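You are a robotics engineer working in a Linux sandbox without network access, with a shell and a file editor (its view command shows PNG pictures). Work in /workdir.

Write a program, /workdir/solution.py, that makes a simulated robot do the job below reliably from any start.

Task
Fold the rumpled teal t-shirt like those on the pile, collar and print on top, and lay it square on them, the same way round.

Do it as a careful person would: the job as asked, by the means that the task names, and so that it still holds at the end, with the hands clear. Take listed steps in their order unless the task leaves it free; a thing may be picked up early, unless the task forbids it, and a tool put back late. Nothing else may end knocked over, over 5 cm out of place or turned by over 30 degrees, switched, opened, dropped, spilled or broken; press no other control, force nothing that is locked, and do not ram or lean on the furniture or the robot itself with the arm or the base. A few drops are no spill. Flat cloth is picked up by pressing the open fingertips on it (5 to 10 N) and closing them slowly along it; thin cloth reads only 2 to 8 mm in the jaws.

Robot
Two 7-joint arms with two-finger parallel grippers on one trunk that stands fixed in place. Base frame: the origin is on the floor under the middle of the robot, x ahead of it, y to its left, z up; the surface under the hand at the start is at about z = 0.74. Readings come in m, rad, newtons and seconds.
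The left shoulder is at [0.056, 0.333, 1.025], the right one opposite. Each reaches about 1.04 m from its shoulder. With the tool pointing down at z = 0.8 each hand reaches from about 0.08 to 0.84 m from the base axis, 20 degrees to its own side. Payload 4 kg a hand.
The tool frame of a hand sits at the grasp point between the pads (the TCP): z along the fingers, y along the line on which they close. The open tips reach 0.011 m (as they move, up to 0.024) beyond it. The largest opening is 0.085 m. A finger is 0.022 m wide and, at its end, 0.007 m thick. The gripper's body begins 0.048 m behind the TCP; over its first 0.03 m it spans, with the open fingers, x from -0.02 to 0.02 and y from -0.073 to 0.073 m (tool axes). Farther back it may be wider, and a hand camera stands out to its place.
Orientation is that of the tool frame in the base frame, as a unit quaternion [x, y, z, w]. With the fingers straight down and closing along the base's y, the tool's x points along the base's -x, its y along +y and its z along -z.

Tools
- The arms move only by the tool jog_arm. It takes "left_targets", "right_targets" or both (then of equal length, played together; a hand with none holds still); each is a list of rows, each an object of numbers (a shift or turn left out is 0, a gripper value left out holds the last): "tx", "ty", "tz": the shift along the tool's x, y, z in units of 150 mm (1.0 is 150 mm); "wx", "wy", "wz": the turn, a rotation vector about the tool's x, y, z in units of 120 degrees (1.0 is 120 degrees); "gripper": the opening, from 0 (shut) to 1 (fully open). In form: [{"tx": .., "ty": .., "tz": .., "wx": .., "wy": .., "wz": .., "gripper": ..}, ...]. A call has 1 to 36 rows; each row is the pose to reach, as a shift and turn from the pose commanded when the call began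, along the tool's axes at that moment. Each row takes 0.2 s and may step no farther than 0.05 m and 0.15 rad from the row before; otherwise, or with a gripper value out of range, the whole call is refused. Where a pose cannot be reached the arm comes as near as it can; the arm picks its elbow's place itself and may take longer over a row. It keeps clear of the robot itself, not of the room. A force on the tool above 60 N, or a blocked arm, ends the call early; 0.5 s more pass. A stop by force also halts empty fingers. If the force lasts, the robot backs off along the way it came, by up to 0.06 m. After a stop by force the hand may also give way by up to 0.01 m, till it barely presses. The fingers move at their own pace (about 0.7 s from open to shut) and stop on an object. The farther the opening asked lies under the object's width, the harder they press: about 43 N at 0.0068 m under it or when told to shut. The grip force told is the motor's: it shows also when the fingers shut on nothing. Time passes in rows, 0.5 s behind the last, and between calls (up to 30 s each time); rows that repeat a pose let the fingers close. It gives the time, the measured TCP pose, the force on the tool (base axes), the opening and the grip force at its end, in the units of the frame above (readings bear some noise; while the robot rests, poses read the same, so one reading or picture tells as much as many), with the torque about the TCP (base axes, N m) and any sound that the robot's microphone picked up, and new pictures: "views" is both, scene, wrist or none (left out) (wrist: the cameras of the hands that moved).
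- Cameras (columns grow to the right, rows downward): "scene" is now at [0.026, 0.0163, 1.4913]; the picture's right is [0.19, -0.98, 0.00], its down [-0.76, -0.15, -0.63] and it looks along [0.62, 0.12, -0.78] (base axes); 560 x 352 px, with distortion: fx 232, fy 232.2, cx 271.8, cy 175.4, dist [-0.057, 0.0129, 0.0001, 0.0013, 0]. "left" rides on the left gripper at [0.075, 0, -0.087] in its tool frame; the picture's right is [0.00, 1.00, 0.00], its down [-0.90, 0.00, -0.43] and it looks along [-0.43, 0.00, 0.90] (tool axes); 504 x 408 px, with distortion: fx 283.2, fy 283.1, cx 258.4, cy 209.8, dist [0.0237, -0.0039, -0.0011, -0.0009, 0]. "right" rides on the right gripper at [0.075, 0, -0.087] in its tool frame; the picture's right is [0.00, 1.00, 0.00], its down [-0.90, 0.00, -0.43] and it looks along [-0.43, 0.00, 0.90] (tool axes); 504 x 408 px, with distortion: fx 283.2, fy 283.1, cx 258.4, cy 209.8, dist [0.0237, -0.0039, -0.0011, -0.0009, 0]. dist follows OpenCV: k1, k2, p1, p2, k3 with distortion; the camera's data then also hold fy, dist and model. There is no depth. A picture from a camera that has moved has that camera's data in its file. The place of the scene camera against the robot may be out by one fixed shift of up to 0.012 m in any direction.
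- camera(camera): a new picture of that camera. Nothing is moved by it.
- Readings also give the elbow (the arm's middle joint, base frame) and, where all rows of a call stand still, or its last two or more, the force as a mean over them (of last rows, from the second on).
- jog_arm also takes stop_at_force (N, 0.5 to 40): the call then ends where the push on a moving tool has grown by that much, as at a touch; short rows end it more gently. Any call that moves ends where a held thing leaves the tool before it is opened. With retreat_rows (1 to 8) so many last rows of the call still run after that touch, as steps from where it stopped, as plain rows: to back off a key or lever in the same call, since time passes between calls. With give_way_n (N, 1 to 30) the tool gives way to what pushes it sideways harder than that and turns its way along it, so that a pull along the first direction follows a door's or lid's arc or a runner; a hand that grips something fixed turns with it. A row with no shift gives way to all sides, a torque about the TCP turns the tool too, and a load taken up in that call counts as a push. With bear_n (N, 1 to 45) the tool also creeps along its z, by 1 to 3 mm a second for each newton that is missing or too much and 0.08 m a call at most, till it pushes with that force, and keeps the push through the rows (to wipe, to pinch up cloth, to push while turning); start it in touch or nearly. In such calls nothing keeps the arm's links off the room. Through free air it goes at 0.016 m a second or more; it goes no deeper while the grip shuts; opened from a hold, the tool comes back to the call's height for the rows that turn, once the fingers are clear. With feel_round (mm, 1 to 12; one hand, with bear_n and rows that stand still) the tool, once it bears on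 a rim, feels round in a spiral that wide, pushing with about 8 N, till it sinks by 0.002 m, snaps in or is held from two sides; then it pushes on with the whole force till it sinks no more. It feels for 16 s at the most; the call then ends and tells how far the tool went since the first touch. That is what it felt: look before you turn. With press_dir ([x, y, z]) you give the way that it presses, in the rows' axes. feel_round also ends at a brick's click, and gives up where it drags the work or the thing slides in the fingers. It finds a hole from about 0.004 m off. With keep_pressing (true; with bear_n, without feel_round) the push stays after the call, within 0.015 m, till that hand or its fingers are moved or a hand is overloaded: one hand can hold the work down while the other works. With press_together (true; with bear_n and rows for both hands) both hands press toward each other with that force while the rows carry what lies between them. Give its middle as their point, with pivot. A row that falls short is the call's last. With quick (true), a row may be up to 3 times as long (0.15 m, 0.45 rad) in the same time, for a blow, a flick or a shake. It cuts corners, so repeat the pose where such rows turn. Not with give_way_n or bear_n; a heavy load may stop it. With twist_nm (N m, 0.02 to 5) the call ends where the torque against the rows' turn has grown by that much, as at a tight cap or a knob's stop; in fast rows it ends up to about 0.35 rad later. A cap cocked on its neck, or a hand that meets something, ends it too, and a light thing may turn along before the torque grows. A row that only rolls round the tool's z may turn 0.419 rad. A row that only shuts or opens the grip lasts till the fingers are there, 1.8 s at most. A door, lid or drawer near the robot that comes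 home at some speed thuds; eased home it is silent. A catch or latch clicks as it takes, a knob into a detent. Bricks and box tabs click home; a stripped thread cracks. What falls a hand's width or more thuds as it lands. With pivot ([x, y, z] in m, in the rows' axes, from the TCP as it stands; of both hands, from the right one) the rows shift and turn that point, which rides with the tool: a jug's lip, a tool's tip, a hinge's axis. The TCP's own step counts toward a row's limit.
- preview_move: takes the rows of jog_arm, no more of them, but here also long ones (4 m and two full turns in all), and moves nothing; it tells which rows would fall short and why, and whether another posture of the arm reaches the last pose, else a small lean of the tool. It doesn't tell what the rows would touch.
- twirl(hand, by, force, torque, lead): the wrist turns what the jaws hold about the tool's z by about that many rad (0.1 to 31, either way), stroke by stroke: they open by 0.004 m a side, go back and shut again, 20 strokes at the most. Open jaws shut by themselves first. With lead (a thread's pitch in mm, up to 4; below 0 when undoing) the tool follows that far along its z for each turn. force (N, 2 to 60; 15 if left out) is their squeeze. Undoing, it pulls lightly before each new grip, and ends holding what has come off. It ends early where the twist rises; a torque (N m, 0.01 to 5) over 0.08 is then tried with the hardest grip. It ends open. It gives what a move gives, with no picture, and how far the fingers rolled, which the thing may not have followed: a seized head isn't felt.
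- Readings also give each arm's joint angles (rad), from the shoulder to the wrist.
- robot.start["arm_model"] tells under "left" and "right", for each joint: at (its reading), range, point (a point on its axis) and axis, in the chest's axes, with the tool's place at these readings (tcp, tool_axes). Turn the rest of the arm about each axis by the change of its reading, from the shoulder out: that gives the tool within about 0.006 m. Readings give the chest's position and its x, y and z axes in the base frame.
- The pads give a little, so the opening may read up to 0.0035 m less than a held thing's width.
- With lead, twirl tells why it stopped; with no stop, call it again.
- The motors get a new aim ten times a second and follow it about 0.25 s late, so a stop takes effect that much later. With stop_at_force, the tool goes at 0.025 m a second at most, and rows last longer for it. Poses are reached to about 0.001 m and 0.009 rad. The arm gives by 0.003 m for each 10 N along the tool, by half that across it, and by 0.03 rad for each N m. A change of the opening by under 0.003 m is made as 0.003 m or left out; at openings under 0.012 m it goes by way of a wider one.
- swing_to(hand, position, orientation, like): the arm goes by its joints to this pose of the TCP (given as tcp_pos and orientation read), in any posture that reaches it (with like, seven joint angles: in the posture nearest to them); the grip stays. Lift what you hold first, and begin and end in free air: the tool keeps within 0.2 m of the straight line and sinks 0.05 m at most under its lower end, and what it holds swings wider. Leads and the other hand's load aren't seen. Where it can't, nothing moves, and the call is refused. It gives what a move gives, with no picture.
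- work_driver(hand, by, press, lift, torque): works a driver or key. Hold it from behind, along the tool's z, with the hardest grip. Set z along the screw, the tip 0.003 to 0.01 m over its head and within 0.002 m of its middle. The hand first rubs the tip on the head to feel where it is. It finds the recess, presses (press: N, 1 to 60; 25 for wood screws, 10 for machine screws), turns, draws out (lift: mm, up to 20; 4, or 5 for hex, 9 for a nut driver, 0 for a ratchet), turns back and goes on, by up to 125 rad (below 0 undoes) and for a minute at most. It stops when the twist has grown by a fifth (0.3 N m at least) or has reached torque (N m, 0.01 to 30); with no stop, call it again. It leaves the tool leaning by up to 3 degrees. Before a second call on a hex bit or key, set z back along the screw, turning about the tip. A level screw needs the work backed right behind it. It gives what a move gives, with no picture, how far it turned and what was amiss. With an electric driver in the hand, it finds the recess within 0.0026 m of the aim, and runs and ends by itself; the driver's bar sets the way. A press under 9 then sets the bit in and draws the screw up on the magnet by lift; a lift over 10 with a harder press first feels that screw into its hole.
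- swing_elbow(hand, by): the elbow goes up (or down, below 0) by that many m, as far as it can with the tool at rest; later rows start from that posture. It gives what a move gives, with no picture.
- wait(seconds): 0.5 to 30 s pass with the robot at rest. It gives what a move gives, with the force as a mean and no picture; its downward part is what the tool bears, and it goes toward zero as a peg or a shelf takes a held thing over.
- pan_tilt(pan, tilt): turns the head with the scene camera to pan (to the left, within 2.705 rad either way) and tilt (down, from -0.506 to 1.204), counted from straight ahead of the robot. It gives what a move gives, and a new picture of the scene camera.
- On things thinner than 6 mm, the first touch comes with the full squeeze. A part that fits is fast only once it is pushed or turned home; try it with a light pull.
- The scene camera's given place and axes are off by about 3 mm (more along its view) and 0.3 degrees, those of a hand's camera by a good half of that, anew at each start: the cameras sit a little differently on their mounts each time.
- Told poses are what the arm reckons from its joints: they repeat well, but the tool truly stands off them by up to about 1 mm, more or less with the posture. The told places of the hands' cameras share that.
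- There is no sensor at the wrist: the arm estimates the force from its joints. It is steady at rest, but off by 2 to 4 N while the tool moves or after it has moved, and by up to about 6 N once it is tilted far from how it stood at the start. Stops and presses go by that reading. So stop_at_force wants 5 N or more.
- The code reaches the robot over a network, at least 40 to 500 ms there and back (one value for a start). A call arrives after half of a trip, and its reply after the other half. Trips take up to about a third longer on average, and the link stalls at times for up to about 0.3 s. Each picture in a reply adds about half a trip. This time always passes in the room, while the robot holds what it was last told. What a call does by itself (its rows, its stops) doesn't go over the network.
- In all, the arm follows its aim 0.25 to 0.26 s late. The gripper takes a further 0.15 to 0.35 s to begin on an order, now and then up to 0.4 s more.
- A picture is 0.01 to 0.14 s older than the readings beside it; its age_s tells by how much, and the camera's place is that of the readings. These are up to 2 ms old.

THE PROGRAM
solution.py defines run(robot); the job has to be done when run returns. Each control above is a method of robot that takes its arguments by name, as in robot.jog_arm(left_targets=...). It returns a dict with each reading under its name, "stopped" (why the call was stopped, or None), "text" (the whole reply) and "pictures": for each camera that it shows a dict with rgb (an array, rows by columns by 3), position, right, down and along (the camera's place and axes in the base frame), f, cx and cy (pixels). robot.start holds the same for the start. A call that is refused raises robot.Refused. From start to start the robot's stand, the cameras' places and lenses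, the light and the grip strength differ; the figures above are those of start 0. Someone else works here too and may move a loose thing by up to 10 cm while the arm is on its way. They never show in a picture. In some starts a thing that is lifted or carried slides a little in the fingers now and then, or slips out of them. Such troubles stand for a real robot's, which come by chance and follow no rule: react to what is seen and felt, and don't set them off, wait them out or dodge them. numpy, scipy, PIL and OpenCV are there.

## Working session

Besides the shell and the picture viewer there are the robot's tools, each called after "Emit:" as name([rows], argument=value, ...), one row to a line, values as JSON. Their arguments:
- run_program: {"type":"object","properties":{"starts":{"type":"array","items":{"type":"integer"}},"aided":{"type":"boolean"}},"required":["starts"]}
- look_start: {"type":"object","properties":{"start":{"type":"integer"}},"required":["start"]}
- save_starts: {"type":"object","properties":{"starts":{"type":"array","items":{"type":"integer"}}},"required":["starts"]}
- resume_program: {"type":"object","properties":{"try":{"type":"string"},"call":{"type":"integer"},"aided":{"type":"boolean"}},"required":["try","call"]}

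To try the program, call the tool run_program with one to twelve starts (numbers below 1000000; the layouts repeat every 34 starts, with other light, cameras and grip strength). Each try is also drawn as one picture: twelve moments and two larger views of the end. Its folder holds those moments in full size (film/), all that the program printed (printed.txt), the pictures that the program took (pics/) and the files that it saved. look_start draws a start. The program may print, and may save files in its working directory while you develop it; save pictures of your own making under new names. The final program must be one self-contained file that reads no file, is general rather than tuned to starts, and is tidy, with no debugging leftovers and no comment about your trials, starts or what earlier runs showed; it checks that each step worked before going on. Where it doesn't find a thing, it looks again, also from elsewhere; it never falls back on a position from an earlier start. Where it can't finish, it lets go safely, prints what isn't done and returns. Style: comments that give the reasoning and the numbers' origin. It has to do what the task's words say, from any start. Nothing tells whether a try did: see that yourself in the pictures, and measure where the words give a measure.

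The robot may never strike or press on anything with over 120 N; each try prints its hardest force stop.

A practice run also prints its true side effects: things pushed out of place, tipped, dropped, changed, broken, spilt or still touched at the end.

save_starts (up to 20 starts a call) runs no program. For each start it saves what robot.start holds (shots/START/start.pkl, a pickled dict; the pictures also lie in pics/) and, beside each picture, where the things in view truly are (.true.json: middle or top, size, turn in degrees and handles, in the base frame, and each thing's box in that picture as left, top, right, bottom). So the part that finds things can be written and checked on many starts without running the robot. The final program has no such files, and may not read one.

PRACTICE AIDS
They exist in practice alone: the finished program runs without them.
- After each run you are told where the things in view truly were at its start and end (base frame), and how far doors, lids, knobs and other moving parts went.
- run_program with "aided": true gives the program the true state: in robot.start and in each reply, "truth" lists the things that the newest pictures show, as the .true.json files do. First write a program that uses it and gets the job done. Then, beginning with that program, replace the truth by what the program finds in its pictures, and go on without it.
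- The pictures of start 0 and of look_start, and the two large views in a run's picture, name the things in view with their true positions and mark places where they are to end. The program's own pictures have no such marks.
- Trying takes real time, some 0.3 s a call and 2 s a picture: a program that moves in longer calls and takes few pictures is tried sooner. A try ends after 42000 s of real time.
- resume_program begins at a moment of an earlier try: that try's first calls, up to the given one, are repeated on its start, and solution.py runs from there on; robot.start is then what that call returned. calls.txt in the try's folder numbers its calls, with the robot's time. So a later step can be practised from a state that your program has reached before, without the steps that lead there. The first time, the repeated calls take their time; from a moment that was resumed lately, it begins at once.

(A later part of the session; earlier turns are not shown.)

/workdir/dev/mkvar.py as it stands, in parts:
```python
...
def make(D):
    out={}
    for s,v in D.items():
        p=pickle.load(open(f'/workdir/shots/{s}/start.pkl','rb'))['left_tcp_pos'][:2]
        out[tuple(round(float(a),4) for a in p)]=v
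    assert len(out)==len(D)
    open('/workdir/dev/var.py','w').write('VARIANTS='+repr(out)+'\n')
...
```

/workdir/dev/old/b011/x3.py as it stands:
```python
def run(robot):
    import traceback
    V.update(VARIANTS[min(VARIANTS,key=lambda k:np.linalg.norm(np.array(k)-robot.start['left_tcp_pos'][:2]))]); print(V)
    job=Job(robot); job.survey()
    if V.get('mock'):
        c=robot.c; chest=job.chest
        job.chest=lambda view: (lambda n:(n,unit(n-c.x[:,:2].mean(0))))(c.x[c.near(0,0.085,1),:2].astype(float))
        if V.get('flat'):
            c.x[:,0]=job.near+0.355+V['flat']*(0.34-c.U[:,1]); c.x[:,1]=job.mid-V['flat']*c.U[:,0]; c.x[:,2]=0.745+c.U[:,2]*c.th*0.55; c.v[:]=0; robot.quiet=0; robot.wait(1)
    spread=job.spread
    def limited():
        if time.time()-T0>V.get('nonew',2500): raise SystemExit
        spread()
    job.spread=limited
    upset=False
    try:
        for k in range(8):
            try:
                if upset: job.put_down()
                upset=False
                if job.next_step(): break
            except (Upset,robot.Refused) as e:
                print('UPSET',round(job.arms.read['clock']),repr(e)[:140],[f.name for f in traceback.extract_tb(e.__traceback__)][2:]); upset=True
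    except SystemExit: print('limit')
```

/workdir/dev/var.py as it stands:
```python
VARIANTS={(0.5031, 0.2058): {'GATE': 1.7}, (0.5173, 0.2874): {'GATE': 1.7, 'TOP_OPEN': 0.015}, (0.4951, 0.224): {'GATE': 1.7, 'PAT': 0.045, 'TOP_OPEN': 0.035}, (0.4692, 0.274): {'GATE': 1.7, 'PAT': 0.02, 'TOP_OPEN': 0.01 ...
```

```bash
cd /workdir/dev; cat dbg.py x3.py mkvar.py j4.py; cat v1.py v6.py
```

```text
# ================================================================ development wrappers
import time, sys, functools
V = {}
T0 = time.time()
NOTE = [0]
PILE = {}
LOG = open("log.txt", "w")
TRUE = {}
def trace(arms, reply):
    r = arms.read
    s = " ".join(f"{h[0].upper()}{arms.tips(h).round(3).tolist()} F{np.round(r[h + '_wrist_force']).astype(int).tolist()} o{r[h + '_opening'] * 1000:.1f}" for h in HANDS)
    LOG.write(f"[{r['clock']:.1f}|{time.time() - T0:.0f}] {s} {reply.get('stopped') or ''}\n")
    LOG.write(f"      q {np.round(r['left_joint angles'], 2).tolist()} {np.round(r['right_joint angles'], 2).tolist()}\n")
    for t in reply.get("truth") or []:
        if "yaw" in t and PILE.get(t["foot_top_z"][0]) != t["centre"]:
            PILE[t["foot_top_z"][0]] = t["centre"]; LOG.write(f"      pile {t['centre']} {t['yaw']}\n")
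        if "own_corners" in t:
            TRUE.update(t)
            LOG.write(f"      truth {t['own_corners']} neck {t.get('neck')} top {t.get('top_z')} open {t.get('lies_open')} box {t.get('corners')}\n")
    LOG.flush()
def note(name, view, points=(), lines=()):
    im, nearest = None, np.full(PLAN.shape[:2], np.inf)
    for picture, hidden in view.shots:
        shown = lay_out(picture, picture["rgb"], view.points); distance = np.linalg.norm(view.points - picture["position"], axis=-1)
        better = (lay_out(picture, ~hidden, view.points) > 0.5) & (distance < nearest); nearest[better] = distance[better]
        im = shown if im is None else np.where(better[..., None], shown, im)
    im = (255 * (im / 255.) ** 0.7).astype(np.uint8)
    im[view.cloth & ~morph(view.cloth, cv2.MORPH_ERODE, CELL)] = (255, 80, 80)
    im[view.print] = (255, 0, 255)
    im[~view.seen] //= 2
    px = lambda p: tuple(int(v) for v in ((np.array(p[:2]) - PLAN[0, 0]) / CELL)[::-1])
    for k, p in enumerate(points):
        cv2.circle(im, px(p), 4, [(255, 255, 0), (0, 90, 255), (255, 0, 255), (255, 128, 0)][k % 4], 2)
    for l in lines:
        cv2.polylines(im, [np.array([px(p) for p in l])], False, (255, 255, 0), 1)
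    im = np.ascontiguousarray(im[::-1, ::-1][30:420, 30:540])
    cv2.putText(im, f"{NOTE[0]} {name}", (3, 16), 0, 0.6, (255, 0, 0), 2)
    cv2.imwrite(f"n{NOTE[0]:02d}_{name.split()[0]}.png", im[..., ::-1])
    NOTE[0] += 1
def mark(job, n):
    LOG.write(f"== {n}\n"); print(n, round(job.arms.read["clock"]), round(time.time() - T0))
def r3(*v): return np.round(np.hstack(v).astype(float), 3).tolist()
def after(cls, name, report):
    """Call report(locals, result) whenever the method returns."""
    f = getattr(cls, name); code = f.__code__
    def g(*a, **k):
        got, old = {}, sys.gettrace()
        def tracer(frame, event, arg):
            if frame.f_code is not code: return None
            sys.settrace(lambda *x: None); frame.f_trace_lines = False
            def local(fr, ev, ar):
                if ev == "return": got.update(fr.f_locals)
                return local
            return local
        sys.settrace(tracer)
        try: out = f(*a, **k)
        finally:
            if old is None: sys.settrace(None)
        try: report(type("L", (), got), out)
        except Exception as e: LOG.write(f"      report {name} {e!r}\n")
        return out
    setattr(cls, name, g)
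_take, _move = Arms.take, Arms.move
def take(self, reply):
    _take(self, reply); trace(self, reply); return reply
def move(self, ways, pace=0.046, views=None, **how):
    return _move(self, ways, pace, views or (None if V.get("blind") else "scene"), **how)
Arms.take, Arms.move = take, move
def _flat(l, out):
    if l.letters is None: print("  flat? no print"); return note("flat", l.view)
    print("  flat?", "ok" if out else "no", "w,taper,climb,l-r,stray,below,ang", r3(l.line.width, l.taper, l.climb, l.left - l.right, max(l.stray, l.other), l.below, math.degrees(l.frame.angle)))
    note("flat", l.view, [l.middle], [l.ends])
def _half(l, out):
    if l.letters is None: print("  half? no print"); return note("half", l.view)
    print("  half?", "ok" if out else "no", "extra,climb,stray,tops,sides", r3(l.extra, l.climb, l.stray, reach_of(l.mask, Box(l.half.middle, l.across), (-0.14, 0.14), -1), *[reach_of(l.mask, l.half, [0.04], s) for s in (1, -1)]))
    note("half", l.view, [l.middle], [[l.half.point(0, 0.25), l.half.point(0, -0.25)]])
def _square(l, out):
    note("end", l.view, [], [np.vstack([l.pile.corners()] * 2)]); h = np.array([l.pile.length, l.pile.width]) / 2
    print("square?", out, "far,left,near,right", r3(l.outline.max(0) - h, -l.outline.min(0) - h), "print", r3(l.shift, l.climb, len(l.letters) / l.self.print_points), "top", TRUE.get("top_z"))
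def _pile(l, out):
    j = l.self; note("pile", l.view, [l.letters.mean(0)], [np.vstack([j.pile.corners()] * 2)])
    print("table", r3(j.table, j.near, j.right), "pile", r3(j.pile_top, j.pile.middle, j.pile.angle, j.pile.length, j.pile.width, j.print_to_fold, j.print_points))
def _sh(l, out):
    if not hasattr(l, "collar"): print("  shoulders? no print or short"); return note("shoulders", l.view)
    print("  shoulders?", "ok" if out else "no", "collar,climb,wide", r3(l.collar, l.climb * 2, l.wide))
    note("shoulders", l.view, [l.middle, *l.ends])
after(Job, "shoulders", _sh)
after(Job, "flat_shirt", _flat); after(Job, "half_shirt", _half); after(Job, "lies_square", _square); after(Job, "measure_pile", _pile)
after(Job, "close_on", lambda l, o: print("  grip", [round(l.arms.opening(h) * 1000, 1) for h in l.points]))
after(Job, "stretch", lambda l, o: print("  span", round(o, 3)))
after(Job, "take_corner", lambda l, o: (note("corner", l.view, [l.tip]), l.tries_left < 2 and print("  MISSED", 2 - l.tries_left)))
after(Job, "check_unmoved", lambda l, o: LOG.write(f"      fresh {area(l.fresh):.4f}\n"))
after(Job, "chest", lambda l, o: note("chest", l.view, [o[0]]))
after(Job, "print_faces_robot", lambda l, o: note(f"hang {(l.view.print & l.sheet).sum()}", l.view))
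after(Job, "take_hem", lambda l, o: (print("  apart", r3(l.apart, l.ahead, l.aside)), mark(l.self, "both")))
for _n, _m in (("spread", "spread"), ("shake_out", "shaken"), ("halve", "halved"), ("stack", "stacked"), ("pat_down", "patted")):
    after(Job, _n, lambda l, o, _m=_m: mark(l.self, _m))
_toward = Job.corner_toward
def toward(self, direction):
    f = _toward(self, direction)
    def choose(view):
        c = f(view); note("toward", view, [c[0]]); return c
    return choose
Job.corner_toward = toward
def run(robot):
    import traceback
    if not V.get('mock'): V.update(VARIANTS[min(VARIANTS,key=lambda k:np.linalg.norm(np.array(k)-robot.start['left_tcp_pos'][:2]))])
    print(V)
    globals().update({k:v for k,v in V.items() if k.isupper()})
    job=Job(robot); job.survey(0.15)
    if V.get('mock'):
        c=robot.c; chest=job.chest
        job.chest=lambda view: (lambda n:(n,unit(n-c.x[:,:2].mean(0))))(c.x[c.near(0,0.085,1),:2].astype(float))
        if V.get('flat'):
            c.x[:,0]=job.near+0.355+V['flat']*(0.34-c.U[:,1]); c.x[:,1]=job.mid-V['flat']*c.U[:,0]; c.x[:,2]=0.745+c.U[:,2]*c.th*0.55; c.x[:,1]+=V.get('shear',0)*(0.34-c.U[:,1]); c.v[:]=0; robot.quiet=0; robot.wait(1)
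    take_chest=job.take_chest
    def limited():
        if time.time()-T0>V.get('nonew',2500): raise SystemExit
        return take_chest()
    job.take_chest=limited
    pat=job.pat_down
    job.pat_down=lambda:(job.lies_square(),pat())
    upset=False
    try:
        for k in range(10):
            try:
                if upset: job.put_down()
                upset=False
                if job.next_step() or job.stacked: break
                if V.get('until')=='shaken' and job.shaken: job.flat_shirt(job.overlook(np.array([job.near+0.37,job.mid]),math.pi/2,0,PINCH_OPEN)); job.arms.move({h:[job.park(h)] for h in HANDS}); return
            except (Upset,robot.Refused) as e:
                print('UPSET',round(job.arms.read['clock']),repr(e)[:140],[f.name for f in traceback.extract_tb(e.__traceback__) if f.name!='g'][2:]); upset=True
        if job.stacked and V.get('redo',1):
            job.look_at_pile(job.pile,-0.1); job.arms.move({h:[job.park(h)] for h in HANDS})
            mark(job,'redo'); job.take_top(job.pile.point(0.09,0),job.pile_top+0.02)
            job.arms.move({'left':[to((0.55,job.mid+0.1),job.table+HANG)]})
            print('  hangs',np.array(TRUE['own_corners'])[:,2].tolist(),'neck',TRUE['neck'][2],'open',job.arms.opening('left')); mark(job,'hung')
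    except SystemExit: print('limit')
    except Upset as e: print('UPSET',repr(e)[:100])
import pickle,sys
def make(D):
    out={}
    for s,v in D.items():
        p=pickle.load(open(f'/workdir/shots/{s}/start.pkl','rb'))['left_tcp_pos'][:2]
        out[tuple(round(float(a),4) for a in p)]=v
    assert len(out)==len(D)
    open('/workdir/dev/var.py','w').write('VARIANTS='+repr(out)+'\n')
if __name__=='__main__': make({0:{}})
from run import *
import glob,sys
def go(J):
    many([((cat('core.py','work.py','dbg.py','var.py','x3.py'),s,h),dict(name=f'g{k}',bend=v.get('bend',0.02),aided=True,V={'mock':1,'nonew':900,'redo':0,**v})) for k,(s,h,v) in enumerate(J)])
    P=[]
    for k,(s,h,v) in enumerate(J):
        t=open(f'/tmp/m/g{k}/printed.txt').read(); print(s,h,v); print('\n'.join(l[:150] for l in t.split('\n') if not l.startswith(('table','{','  grip'))))
        f=[a for a in sorted(glob.glob(f'/tmp/m/g{k}/n*.png')) if a.split('_')[-1][:-4] in('shoulders','flat','half','end')]
        pick=lambda kind:([a for a in f if kind in a] or [''])[-1]
        P+=[pick('shoulders'),pick('flat'),pick('half'),f'/tmp/m/g{k}/top.png']
    sheet(P,'/workdir/dev/t.png',4,0.9)
if __name__=='__main__': go(eval(sys.argv[1]))
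from off import *
import sys
ims=[]; run0=sys.argv[1]
def fin(im,t,pts=()):
    px=lambda q:(int(240-q[1]*1000),int(240-q[0]*1000))
    cv2.rectangle(im,px((0.186,0.143)),px((-0.186,-0.143)),(255,255,0),1)
    for q in pts: cv2.circle(im,px(q),4,(255,0,0),-1)
    cv2.putText(im,t,(3,18),0,0.6,(255,0,0),2); return im
S=sys.argv[2].split(',')
run=f'/workdir/runs/{run0}_start{S[0]}'; c=pile_of(run)
ims.append(fin(rect(load(sorted(glob.glob(run+'/pics/*_left.png'))[3]),c,0.775),'pile'))
for s in S:
    run=f'/workdir/runs/{run0}_start{s}'; c=pile_of(run); t=[a for a in truths(run) if a[3]<0.9][-1]
    ims.append(fin(rect(load(sorted(glob.glob(run+'/pics/*_left.png'))[int(sys.argv[3]) if len(sys.argv)>3 else -1]),c,0.797),f'{s} top {t[3]}',[*(t[5]-c),t[2]-c]))
ims+=[ims[0]*0]*(-len(ims)%4)
Image.fromarray(np.vstack([np.hstack(ims[i:i+4]) for i in range(0,len(ims),4)])).save('t.png')
from feat import *
# hand-camera overlooks, rectified with the collar up; truth neck red
ims=[]
for s in sys.argv[2].split(','):
    run=f'/workdir/runs/{sys.argv[1]}_start{s}'; O=overlooks(run)
    for k,pair in enumerate(O[-2:]):
        v,m=view_of(run,pair); P=marks(v,m); mid=P.mean(0)
        ang=heading(mid-PLAN[m].mean(0)) if k==0 else math.pi/2
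        if k==0: ang=0 if math.cos(ang)>0 else math.pi
        fr=Box(mid,ang); res=0.0016
        a=np.arange(0.26,-0.51,-res)[:480]; b=np.arange(0.384,-0.384,-res)[:480]
        A,B=np.meshgrid(a,b,indexing='ij'); G=np.dstack([mid+np.dstack([A,B])@fr.axes,np.full(A.shape,0.745)])
        im=None; near=np.full(A.shape,np.inf)
        for p,h in v.shots:
            sh=lay_out(p,p['rgb'],G); d=np.linalg.norm(G-p['position'],axis=-1); be=(lay_out(p,~h,G)>0.5)&(d<near); near[be]=d[be]
            im=sh if im is None else np.where(be[...,None],sh,im)
        im=np.ascontiguousarray((255*(im/255.)**0.6).astype(np.uint8)); cv2.line(im,(240,0),(240,480),(255,255,0),1)
        cv2.putText(im,f'{s}',(3,18),0,0.6,(255,0,0),2); ims.append(im)
ims+=[ims[0]*0]*(-len(ims)%4)
Image.fromarray(np.vstack([np.hstack(ims[i:i+4]) for i in range(0,len(ims),4)])).save('t.png')
```

```bash
cd /workdir/dev; time timeout 550 python j4.py "[(14,0,{'flat':1,'shear':0.1}),(16,0,{'flat':-1,'shear':-0.08})]" 2>&1 | tail -50
```

```text
real	9m10.024s
user	0m0.455s
sys	0m0.079s
```

```bash
cd /workdir/dev; pgrep -af python | head; for k in 0 1; do ls /tmp/m/g$k | tr '\n' ' '; echo; cat /tmp/m/g$k/printed.txt 2>/dev/null| cut -c1-150; grep -c . /tmp/m/g$k/log.txt; grep '==' /tmp/m/g$k/log.txt; tail -3 /tmp/m/g$k/log.txt | cut -c1-200; done; cat run.py
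```

```text
film.png log.txt n00_pile.png n01_shoulders.png n02_shoulders.png n03_flat.png n04_flat.png n05_half.png n06_pile.png n07_half.png n08_end.png n09_end.png pics printed.txt top.png x.npy 
{'mock': 1, 'nonew': 900, 'redo': 0, 'flat': 1, 'shear': 0.1}
table [0.74, 0.2, -0.365] pile [0.78, 0.404, 0.465, 0.0, 0.359, 0.281, 0.158, 873.0]
  shoulders? ok collar,climb,wide [0.195, -0.042, 0.165, -0.165]
  shoulders? ok collar,climb,wide [0.197, -0.049, 0.165, -0.165]
  grip [3.0, 3.0]
  span 0.31
shaken 58 41
  flat? ok w,taper,climb,l-r,stray,below,ang [0.445, 0.0, 0.028, 0.006, 0.001, 0.308, 3.576]
  flat? ok w,taper,climb,l-r,stray,below,ang [0.444, -0.0, 0.041, 0.006, 0.001, 0.301, 3.576]
  grip [3.0, 3.0]
  span 0.392
halved 84 84
  half? ok extra,climb,stray,tops,sides [0.018, -0.005, 0.003, 0.337, 0.341, 0.223, 0.227]
table [0.74, 0.2, -0.365] pile [0.78, 0.405, 0.465, 0.0, 0.356, 0.281, 0.155, 877.0]
  half? ok extra,climb,stray,tops,sides [0.02, 0.02, 0.003, 0.339, 0.341, 0.218, 0.226]
  grip [3.0, 3.0]
stacked 118 148
square? False far,left,near,right [0.007, 0.009, 0.007, 0.037] print [0.018, -0.028, 0.005, 1.023] top 0.824
patted 140 184
square? False far,left,near,right [0.007, 0.007, 0.002, 0.037] print [0.02, -0.037, 0.004, 1.019] top 0.828
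END clock 145 active 71 real 187
175
== shaken
== halved
== stacked
== patted
[145.0|187] L[0.36, 0.485, 1.2] F[0, 1, 1] o0.0 R[0.42, -0.42, 1.039] F[2, 0, 0] o45.0 
      q [-0.52, 0.08, -0.05, 1.2, 0.0, 1.85, -1.09] [-0.55, 0.17, -0.36, 1.63, 0.06, 1.35, 0.18]
      truth [[0.512, 0.506, 0.78], [0.504, 0.397, 0.781], [0.469, 0.445, 0.78], [0.445, 0.481, 0.78]] neck [0.583, 0.432, 0.775] top 0.828 open None box []
log.txt n00_pile.png n01_shoulders.png n02_shoulders.png n03_flat.png n04_flat.png n05_half.png n06_toward.png n07_corner.png n08_toward.png n09_toward.png n10_corner.png n11_hang.png n12_shoulders.png n13_corner.png n14_toward.png n15_corner.png n16_toward.png n17_toward.png n18_corner.png n19_hang.png n20_shoulders.png n21_shoulders.png n22_corner.png n23_toward.png n24_corner.png n25_toward.png n26_toward.png n27_corner.png n28_hang.png n29_shoulders.png n30_shoulders.png n31_flat.png n32_flat.png n33_half.png n34_toward.png n35_corner.png pics printed.txt 
{'mock': 1, 'nonew': 900, 'redo': 0, 'flat': -1, 'shear': -0.08}
table [0.74, 0.245, -0.368] pile [0.78, 0.454, 0.465, 0.0, 0.359, 0.281, 0.156, 885.0]
  shoulders? ok collar,climb,wide [0.198, -0.04, 0.165, -0.165]
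  shoulders? ok collar,climb,wide [0.197, -0.036, 0.165, -0.165]
  grip [3.0, 3.0]
  span 0.31
shaken 59 44
  flat? ok w,taper,climb,l-r,stray,below,ang [0.448, 0.012, -0.072, 0.023, 0.002, 0.296, -176.067]
  flat? ok w,taper,climb,l-r,stray,below,ang [0.447, 0.016, 0.006, 0.009, 0.001, 0.298, -175.961]
  grip [3.0, 3.0]
  span 0.422
halved 85 85
  half? no extra,climb,stray,tops,sides [0.024, -0.027, 0.001, 0.349, 0.35, 0.222, 0.232]
  grip [3.0]
  grip [3.0]
  !!MOCK 110.9 overstretched by 0.068
  !!MOCK 111.5 overstretched by 0.068
  span 0.293
  grip [3.0]
  apart [0.303, 0.276, 0.124]
both 126 188
  span 0.279
spread 142 219
  shoulders? no print or short
  grip [3.0]
  grip [3.0]
  span 0.63
  grip [3.0]
  apart [0.394, 0.336, -0.206]
both 190 313
  span 0.35
spread 207 339
  shoulders? ok collar,climb,wide [0.18, 0.3, 0.095, -0.165]
  shoulders? no collar,climb,wide [0.164, 0.3]
  grip [3.0]
  grip [3.0]
  span 0.6
  grip [3.0]
  apart [0.34, 0.338, -0.035]
both 257 415
  span 0.284
spread 273 437
  shoulders? ok collar,climb,wide [0.168, 0.034, 0.165, -0.165]
  shoulders? ok collar,climb,wide [0.177, 0.055, 0.165, -0.165]
  grip [3.0, 3.0]
  span 0.311
shaken 298 473
  flat? ok w,taper,climb,l-r,stray,below,ang [0.447, 0.139, 0.032, 0.011, 0.007, 0.222, 174.879]
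  flat? ok w,taper,climb,l-r,stray,below,ang [0.447, 0.141, 0.016, 0.005, 0.008, 0.203, -185.393]
  grip [3.0, 3.0]
  span 0.422
halved 332 503
  half? no extra,climb,stray,tops,sides [0.099, 0.076, 0.003, 0.41, 0.404, 0.244, 0.209]
  grip [3.0]
  grip [3.0]
432
== shaken
== halved
== both
== spread
== both
== spread
== both
== spread
== shaken
== halved
[354.0|542] L[0.55, 0.268, 1.029] F[0, 1, 1] o3.0 R[0.541, -0.098, 0.74] F[0, 2, 6] o3.0 
      q [0.02, 0.46, -0.17, 1.25, 0.08, 1.44, -0.18] [0.35, 0.86, -0.17, 1.52, 0.18, 0.77, -2.2]
      truth [[0.531, -0.123, 0.765], [0.583, -0.017, 0.754], [0.562, 0.273, 0.741], [0.45, 0.258, 0.741]] neck [0.505, 0.306, 1.02] top 1.049 open None box []
import sys,os,shutil,time,json,numpy as np
from PIL import Image
import mock
def play(src,start=1,heap=0,name=None,V=None,**kw):
    out=f'/tmp/m/{name or f"{start}_{heap}"}'; shutil.rmtree(out,ignore_errors=True); os.makedirs(out+'/pics')
    r=mock.Robot(start,heap,out,**kw); g={'__name__':'sol'}; os.chdir(out)
    exec(compile(src,'sol','exec'),g)
    if V: g['V'].update(V)
    so=sys.stdout; sys.stdout=open('printed.txt','w',1); t=time.time()
    try: g['run'](r)
    except BaseException:
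        import traceback; traceback.print_exc(file=sys.stdout)
    print('END clock',round(r.clock),'active',round(r.active),'real',round(time.time()-t)); sys.stdout=so
    if r.film: r.savefilm('film.png')
    Image.fromarray(r.top()).save('top.png'); np.save('x.npy',r.c.x)
    return r
def cat(*fs): return '\n'.join(open(os.path.join(mock.HERE,f)).read() for f in fs)
def _one(a): play(*a[0],**a[1]); return 0
def many(jobs):
    from multiprocessing import Pool
    with Pool(2) as p: p.map(_one,jobs,1)
def sheet(paths,out,cols=4,scale=1):
    ims=[Image.open(p).convert('RGB') if os.path.exists(p) else None for p in paths]; w=max(i.width for i in ims if i); h=max(i.height for i in ims if i)
    S=Image.new('RGB',(w*cols,h*-(-len(ims)//cols)))
    for k,i in enumerate(ims):
        if i: S.paste(i,(w*(k%cols),h*(k//cols)))
    S.resize((int(S.width*scale),int(S.height*scale)),Image.LANCZOS).save(out)
```

```bash
cd /workdir/dev; cat > /tmp/mk.py <<'E'
import sys; sys.path.insert(0,'/workdir/dev')
import mkvar
B={'GATE':1.5,'nonew':5500,'DEEPER':0.008,'redo':0}
N={'WIDE':0.14,'DROP':0.05}; M={}; W={'WIDE':0.19,'DROP':0.075}
mkvar.make({14:{**B,**M},16:{**B,**N,'redo':1},26:{**B,**M},27:{**B,**W,'redo':1},28:{**B,**M},29:{**B,**N},30:{**B,**W},31:{**B,**M},32:{**B,**N,'redo':1},33:{**B,**W},34:{**B,**M,'redo':1},35:{**B,**M}})
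E
python /tmp/mk.py; cat core.py work.py dbg.py var.py x3.py > ../solution.py; python -c "
import ast;ast.parse(open('/workdir/solution.py').read())"; cp work.py old/work_014.py; cp core.py old/core_014.py
```

```text
(no output)
```

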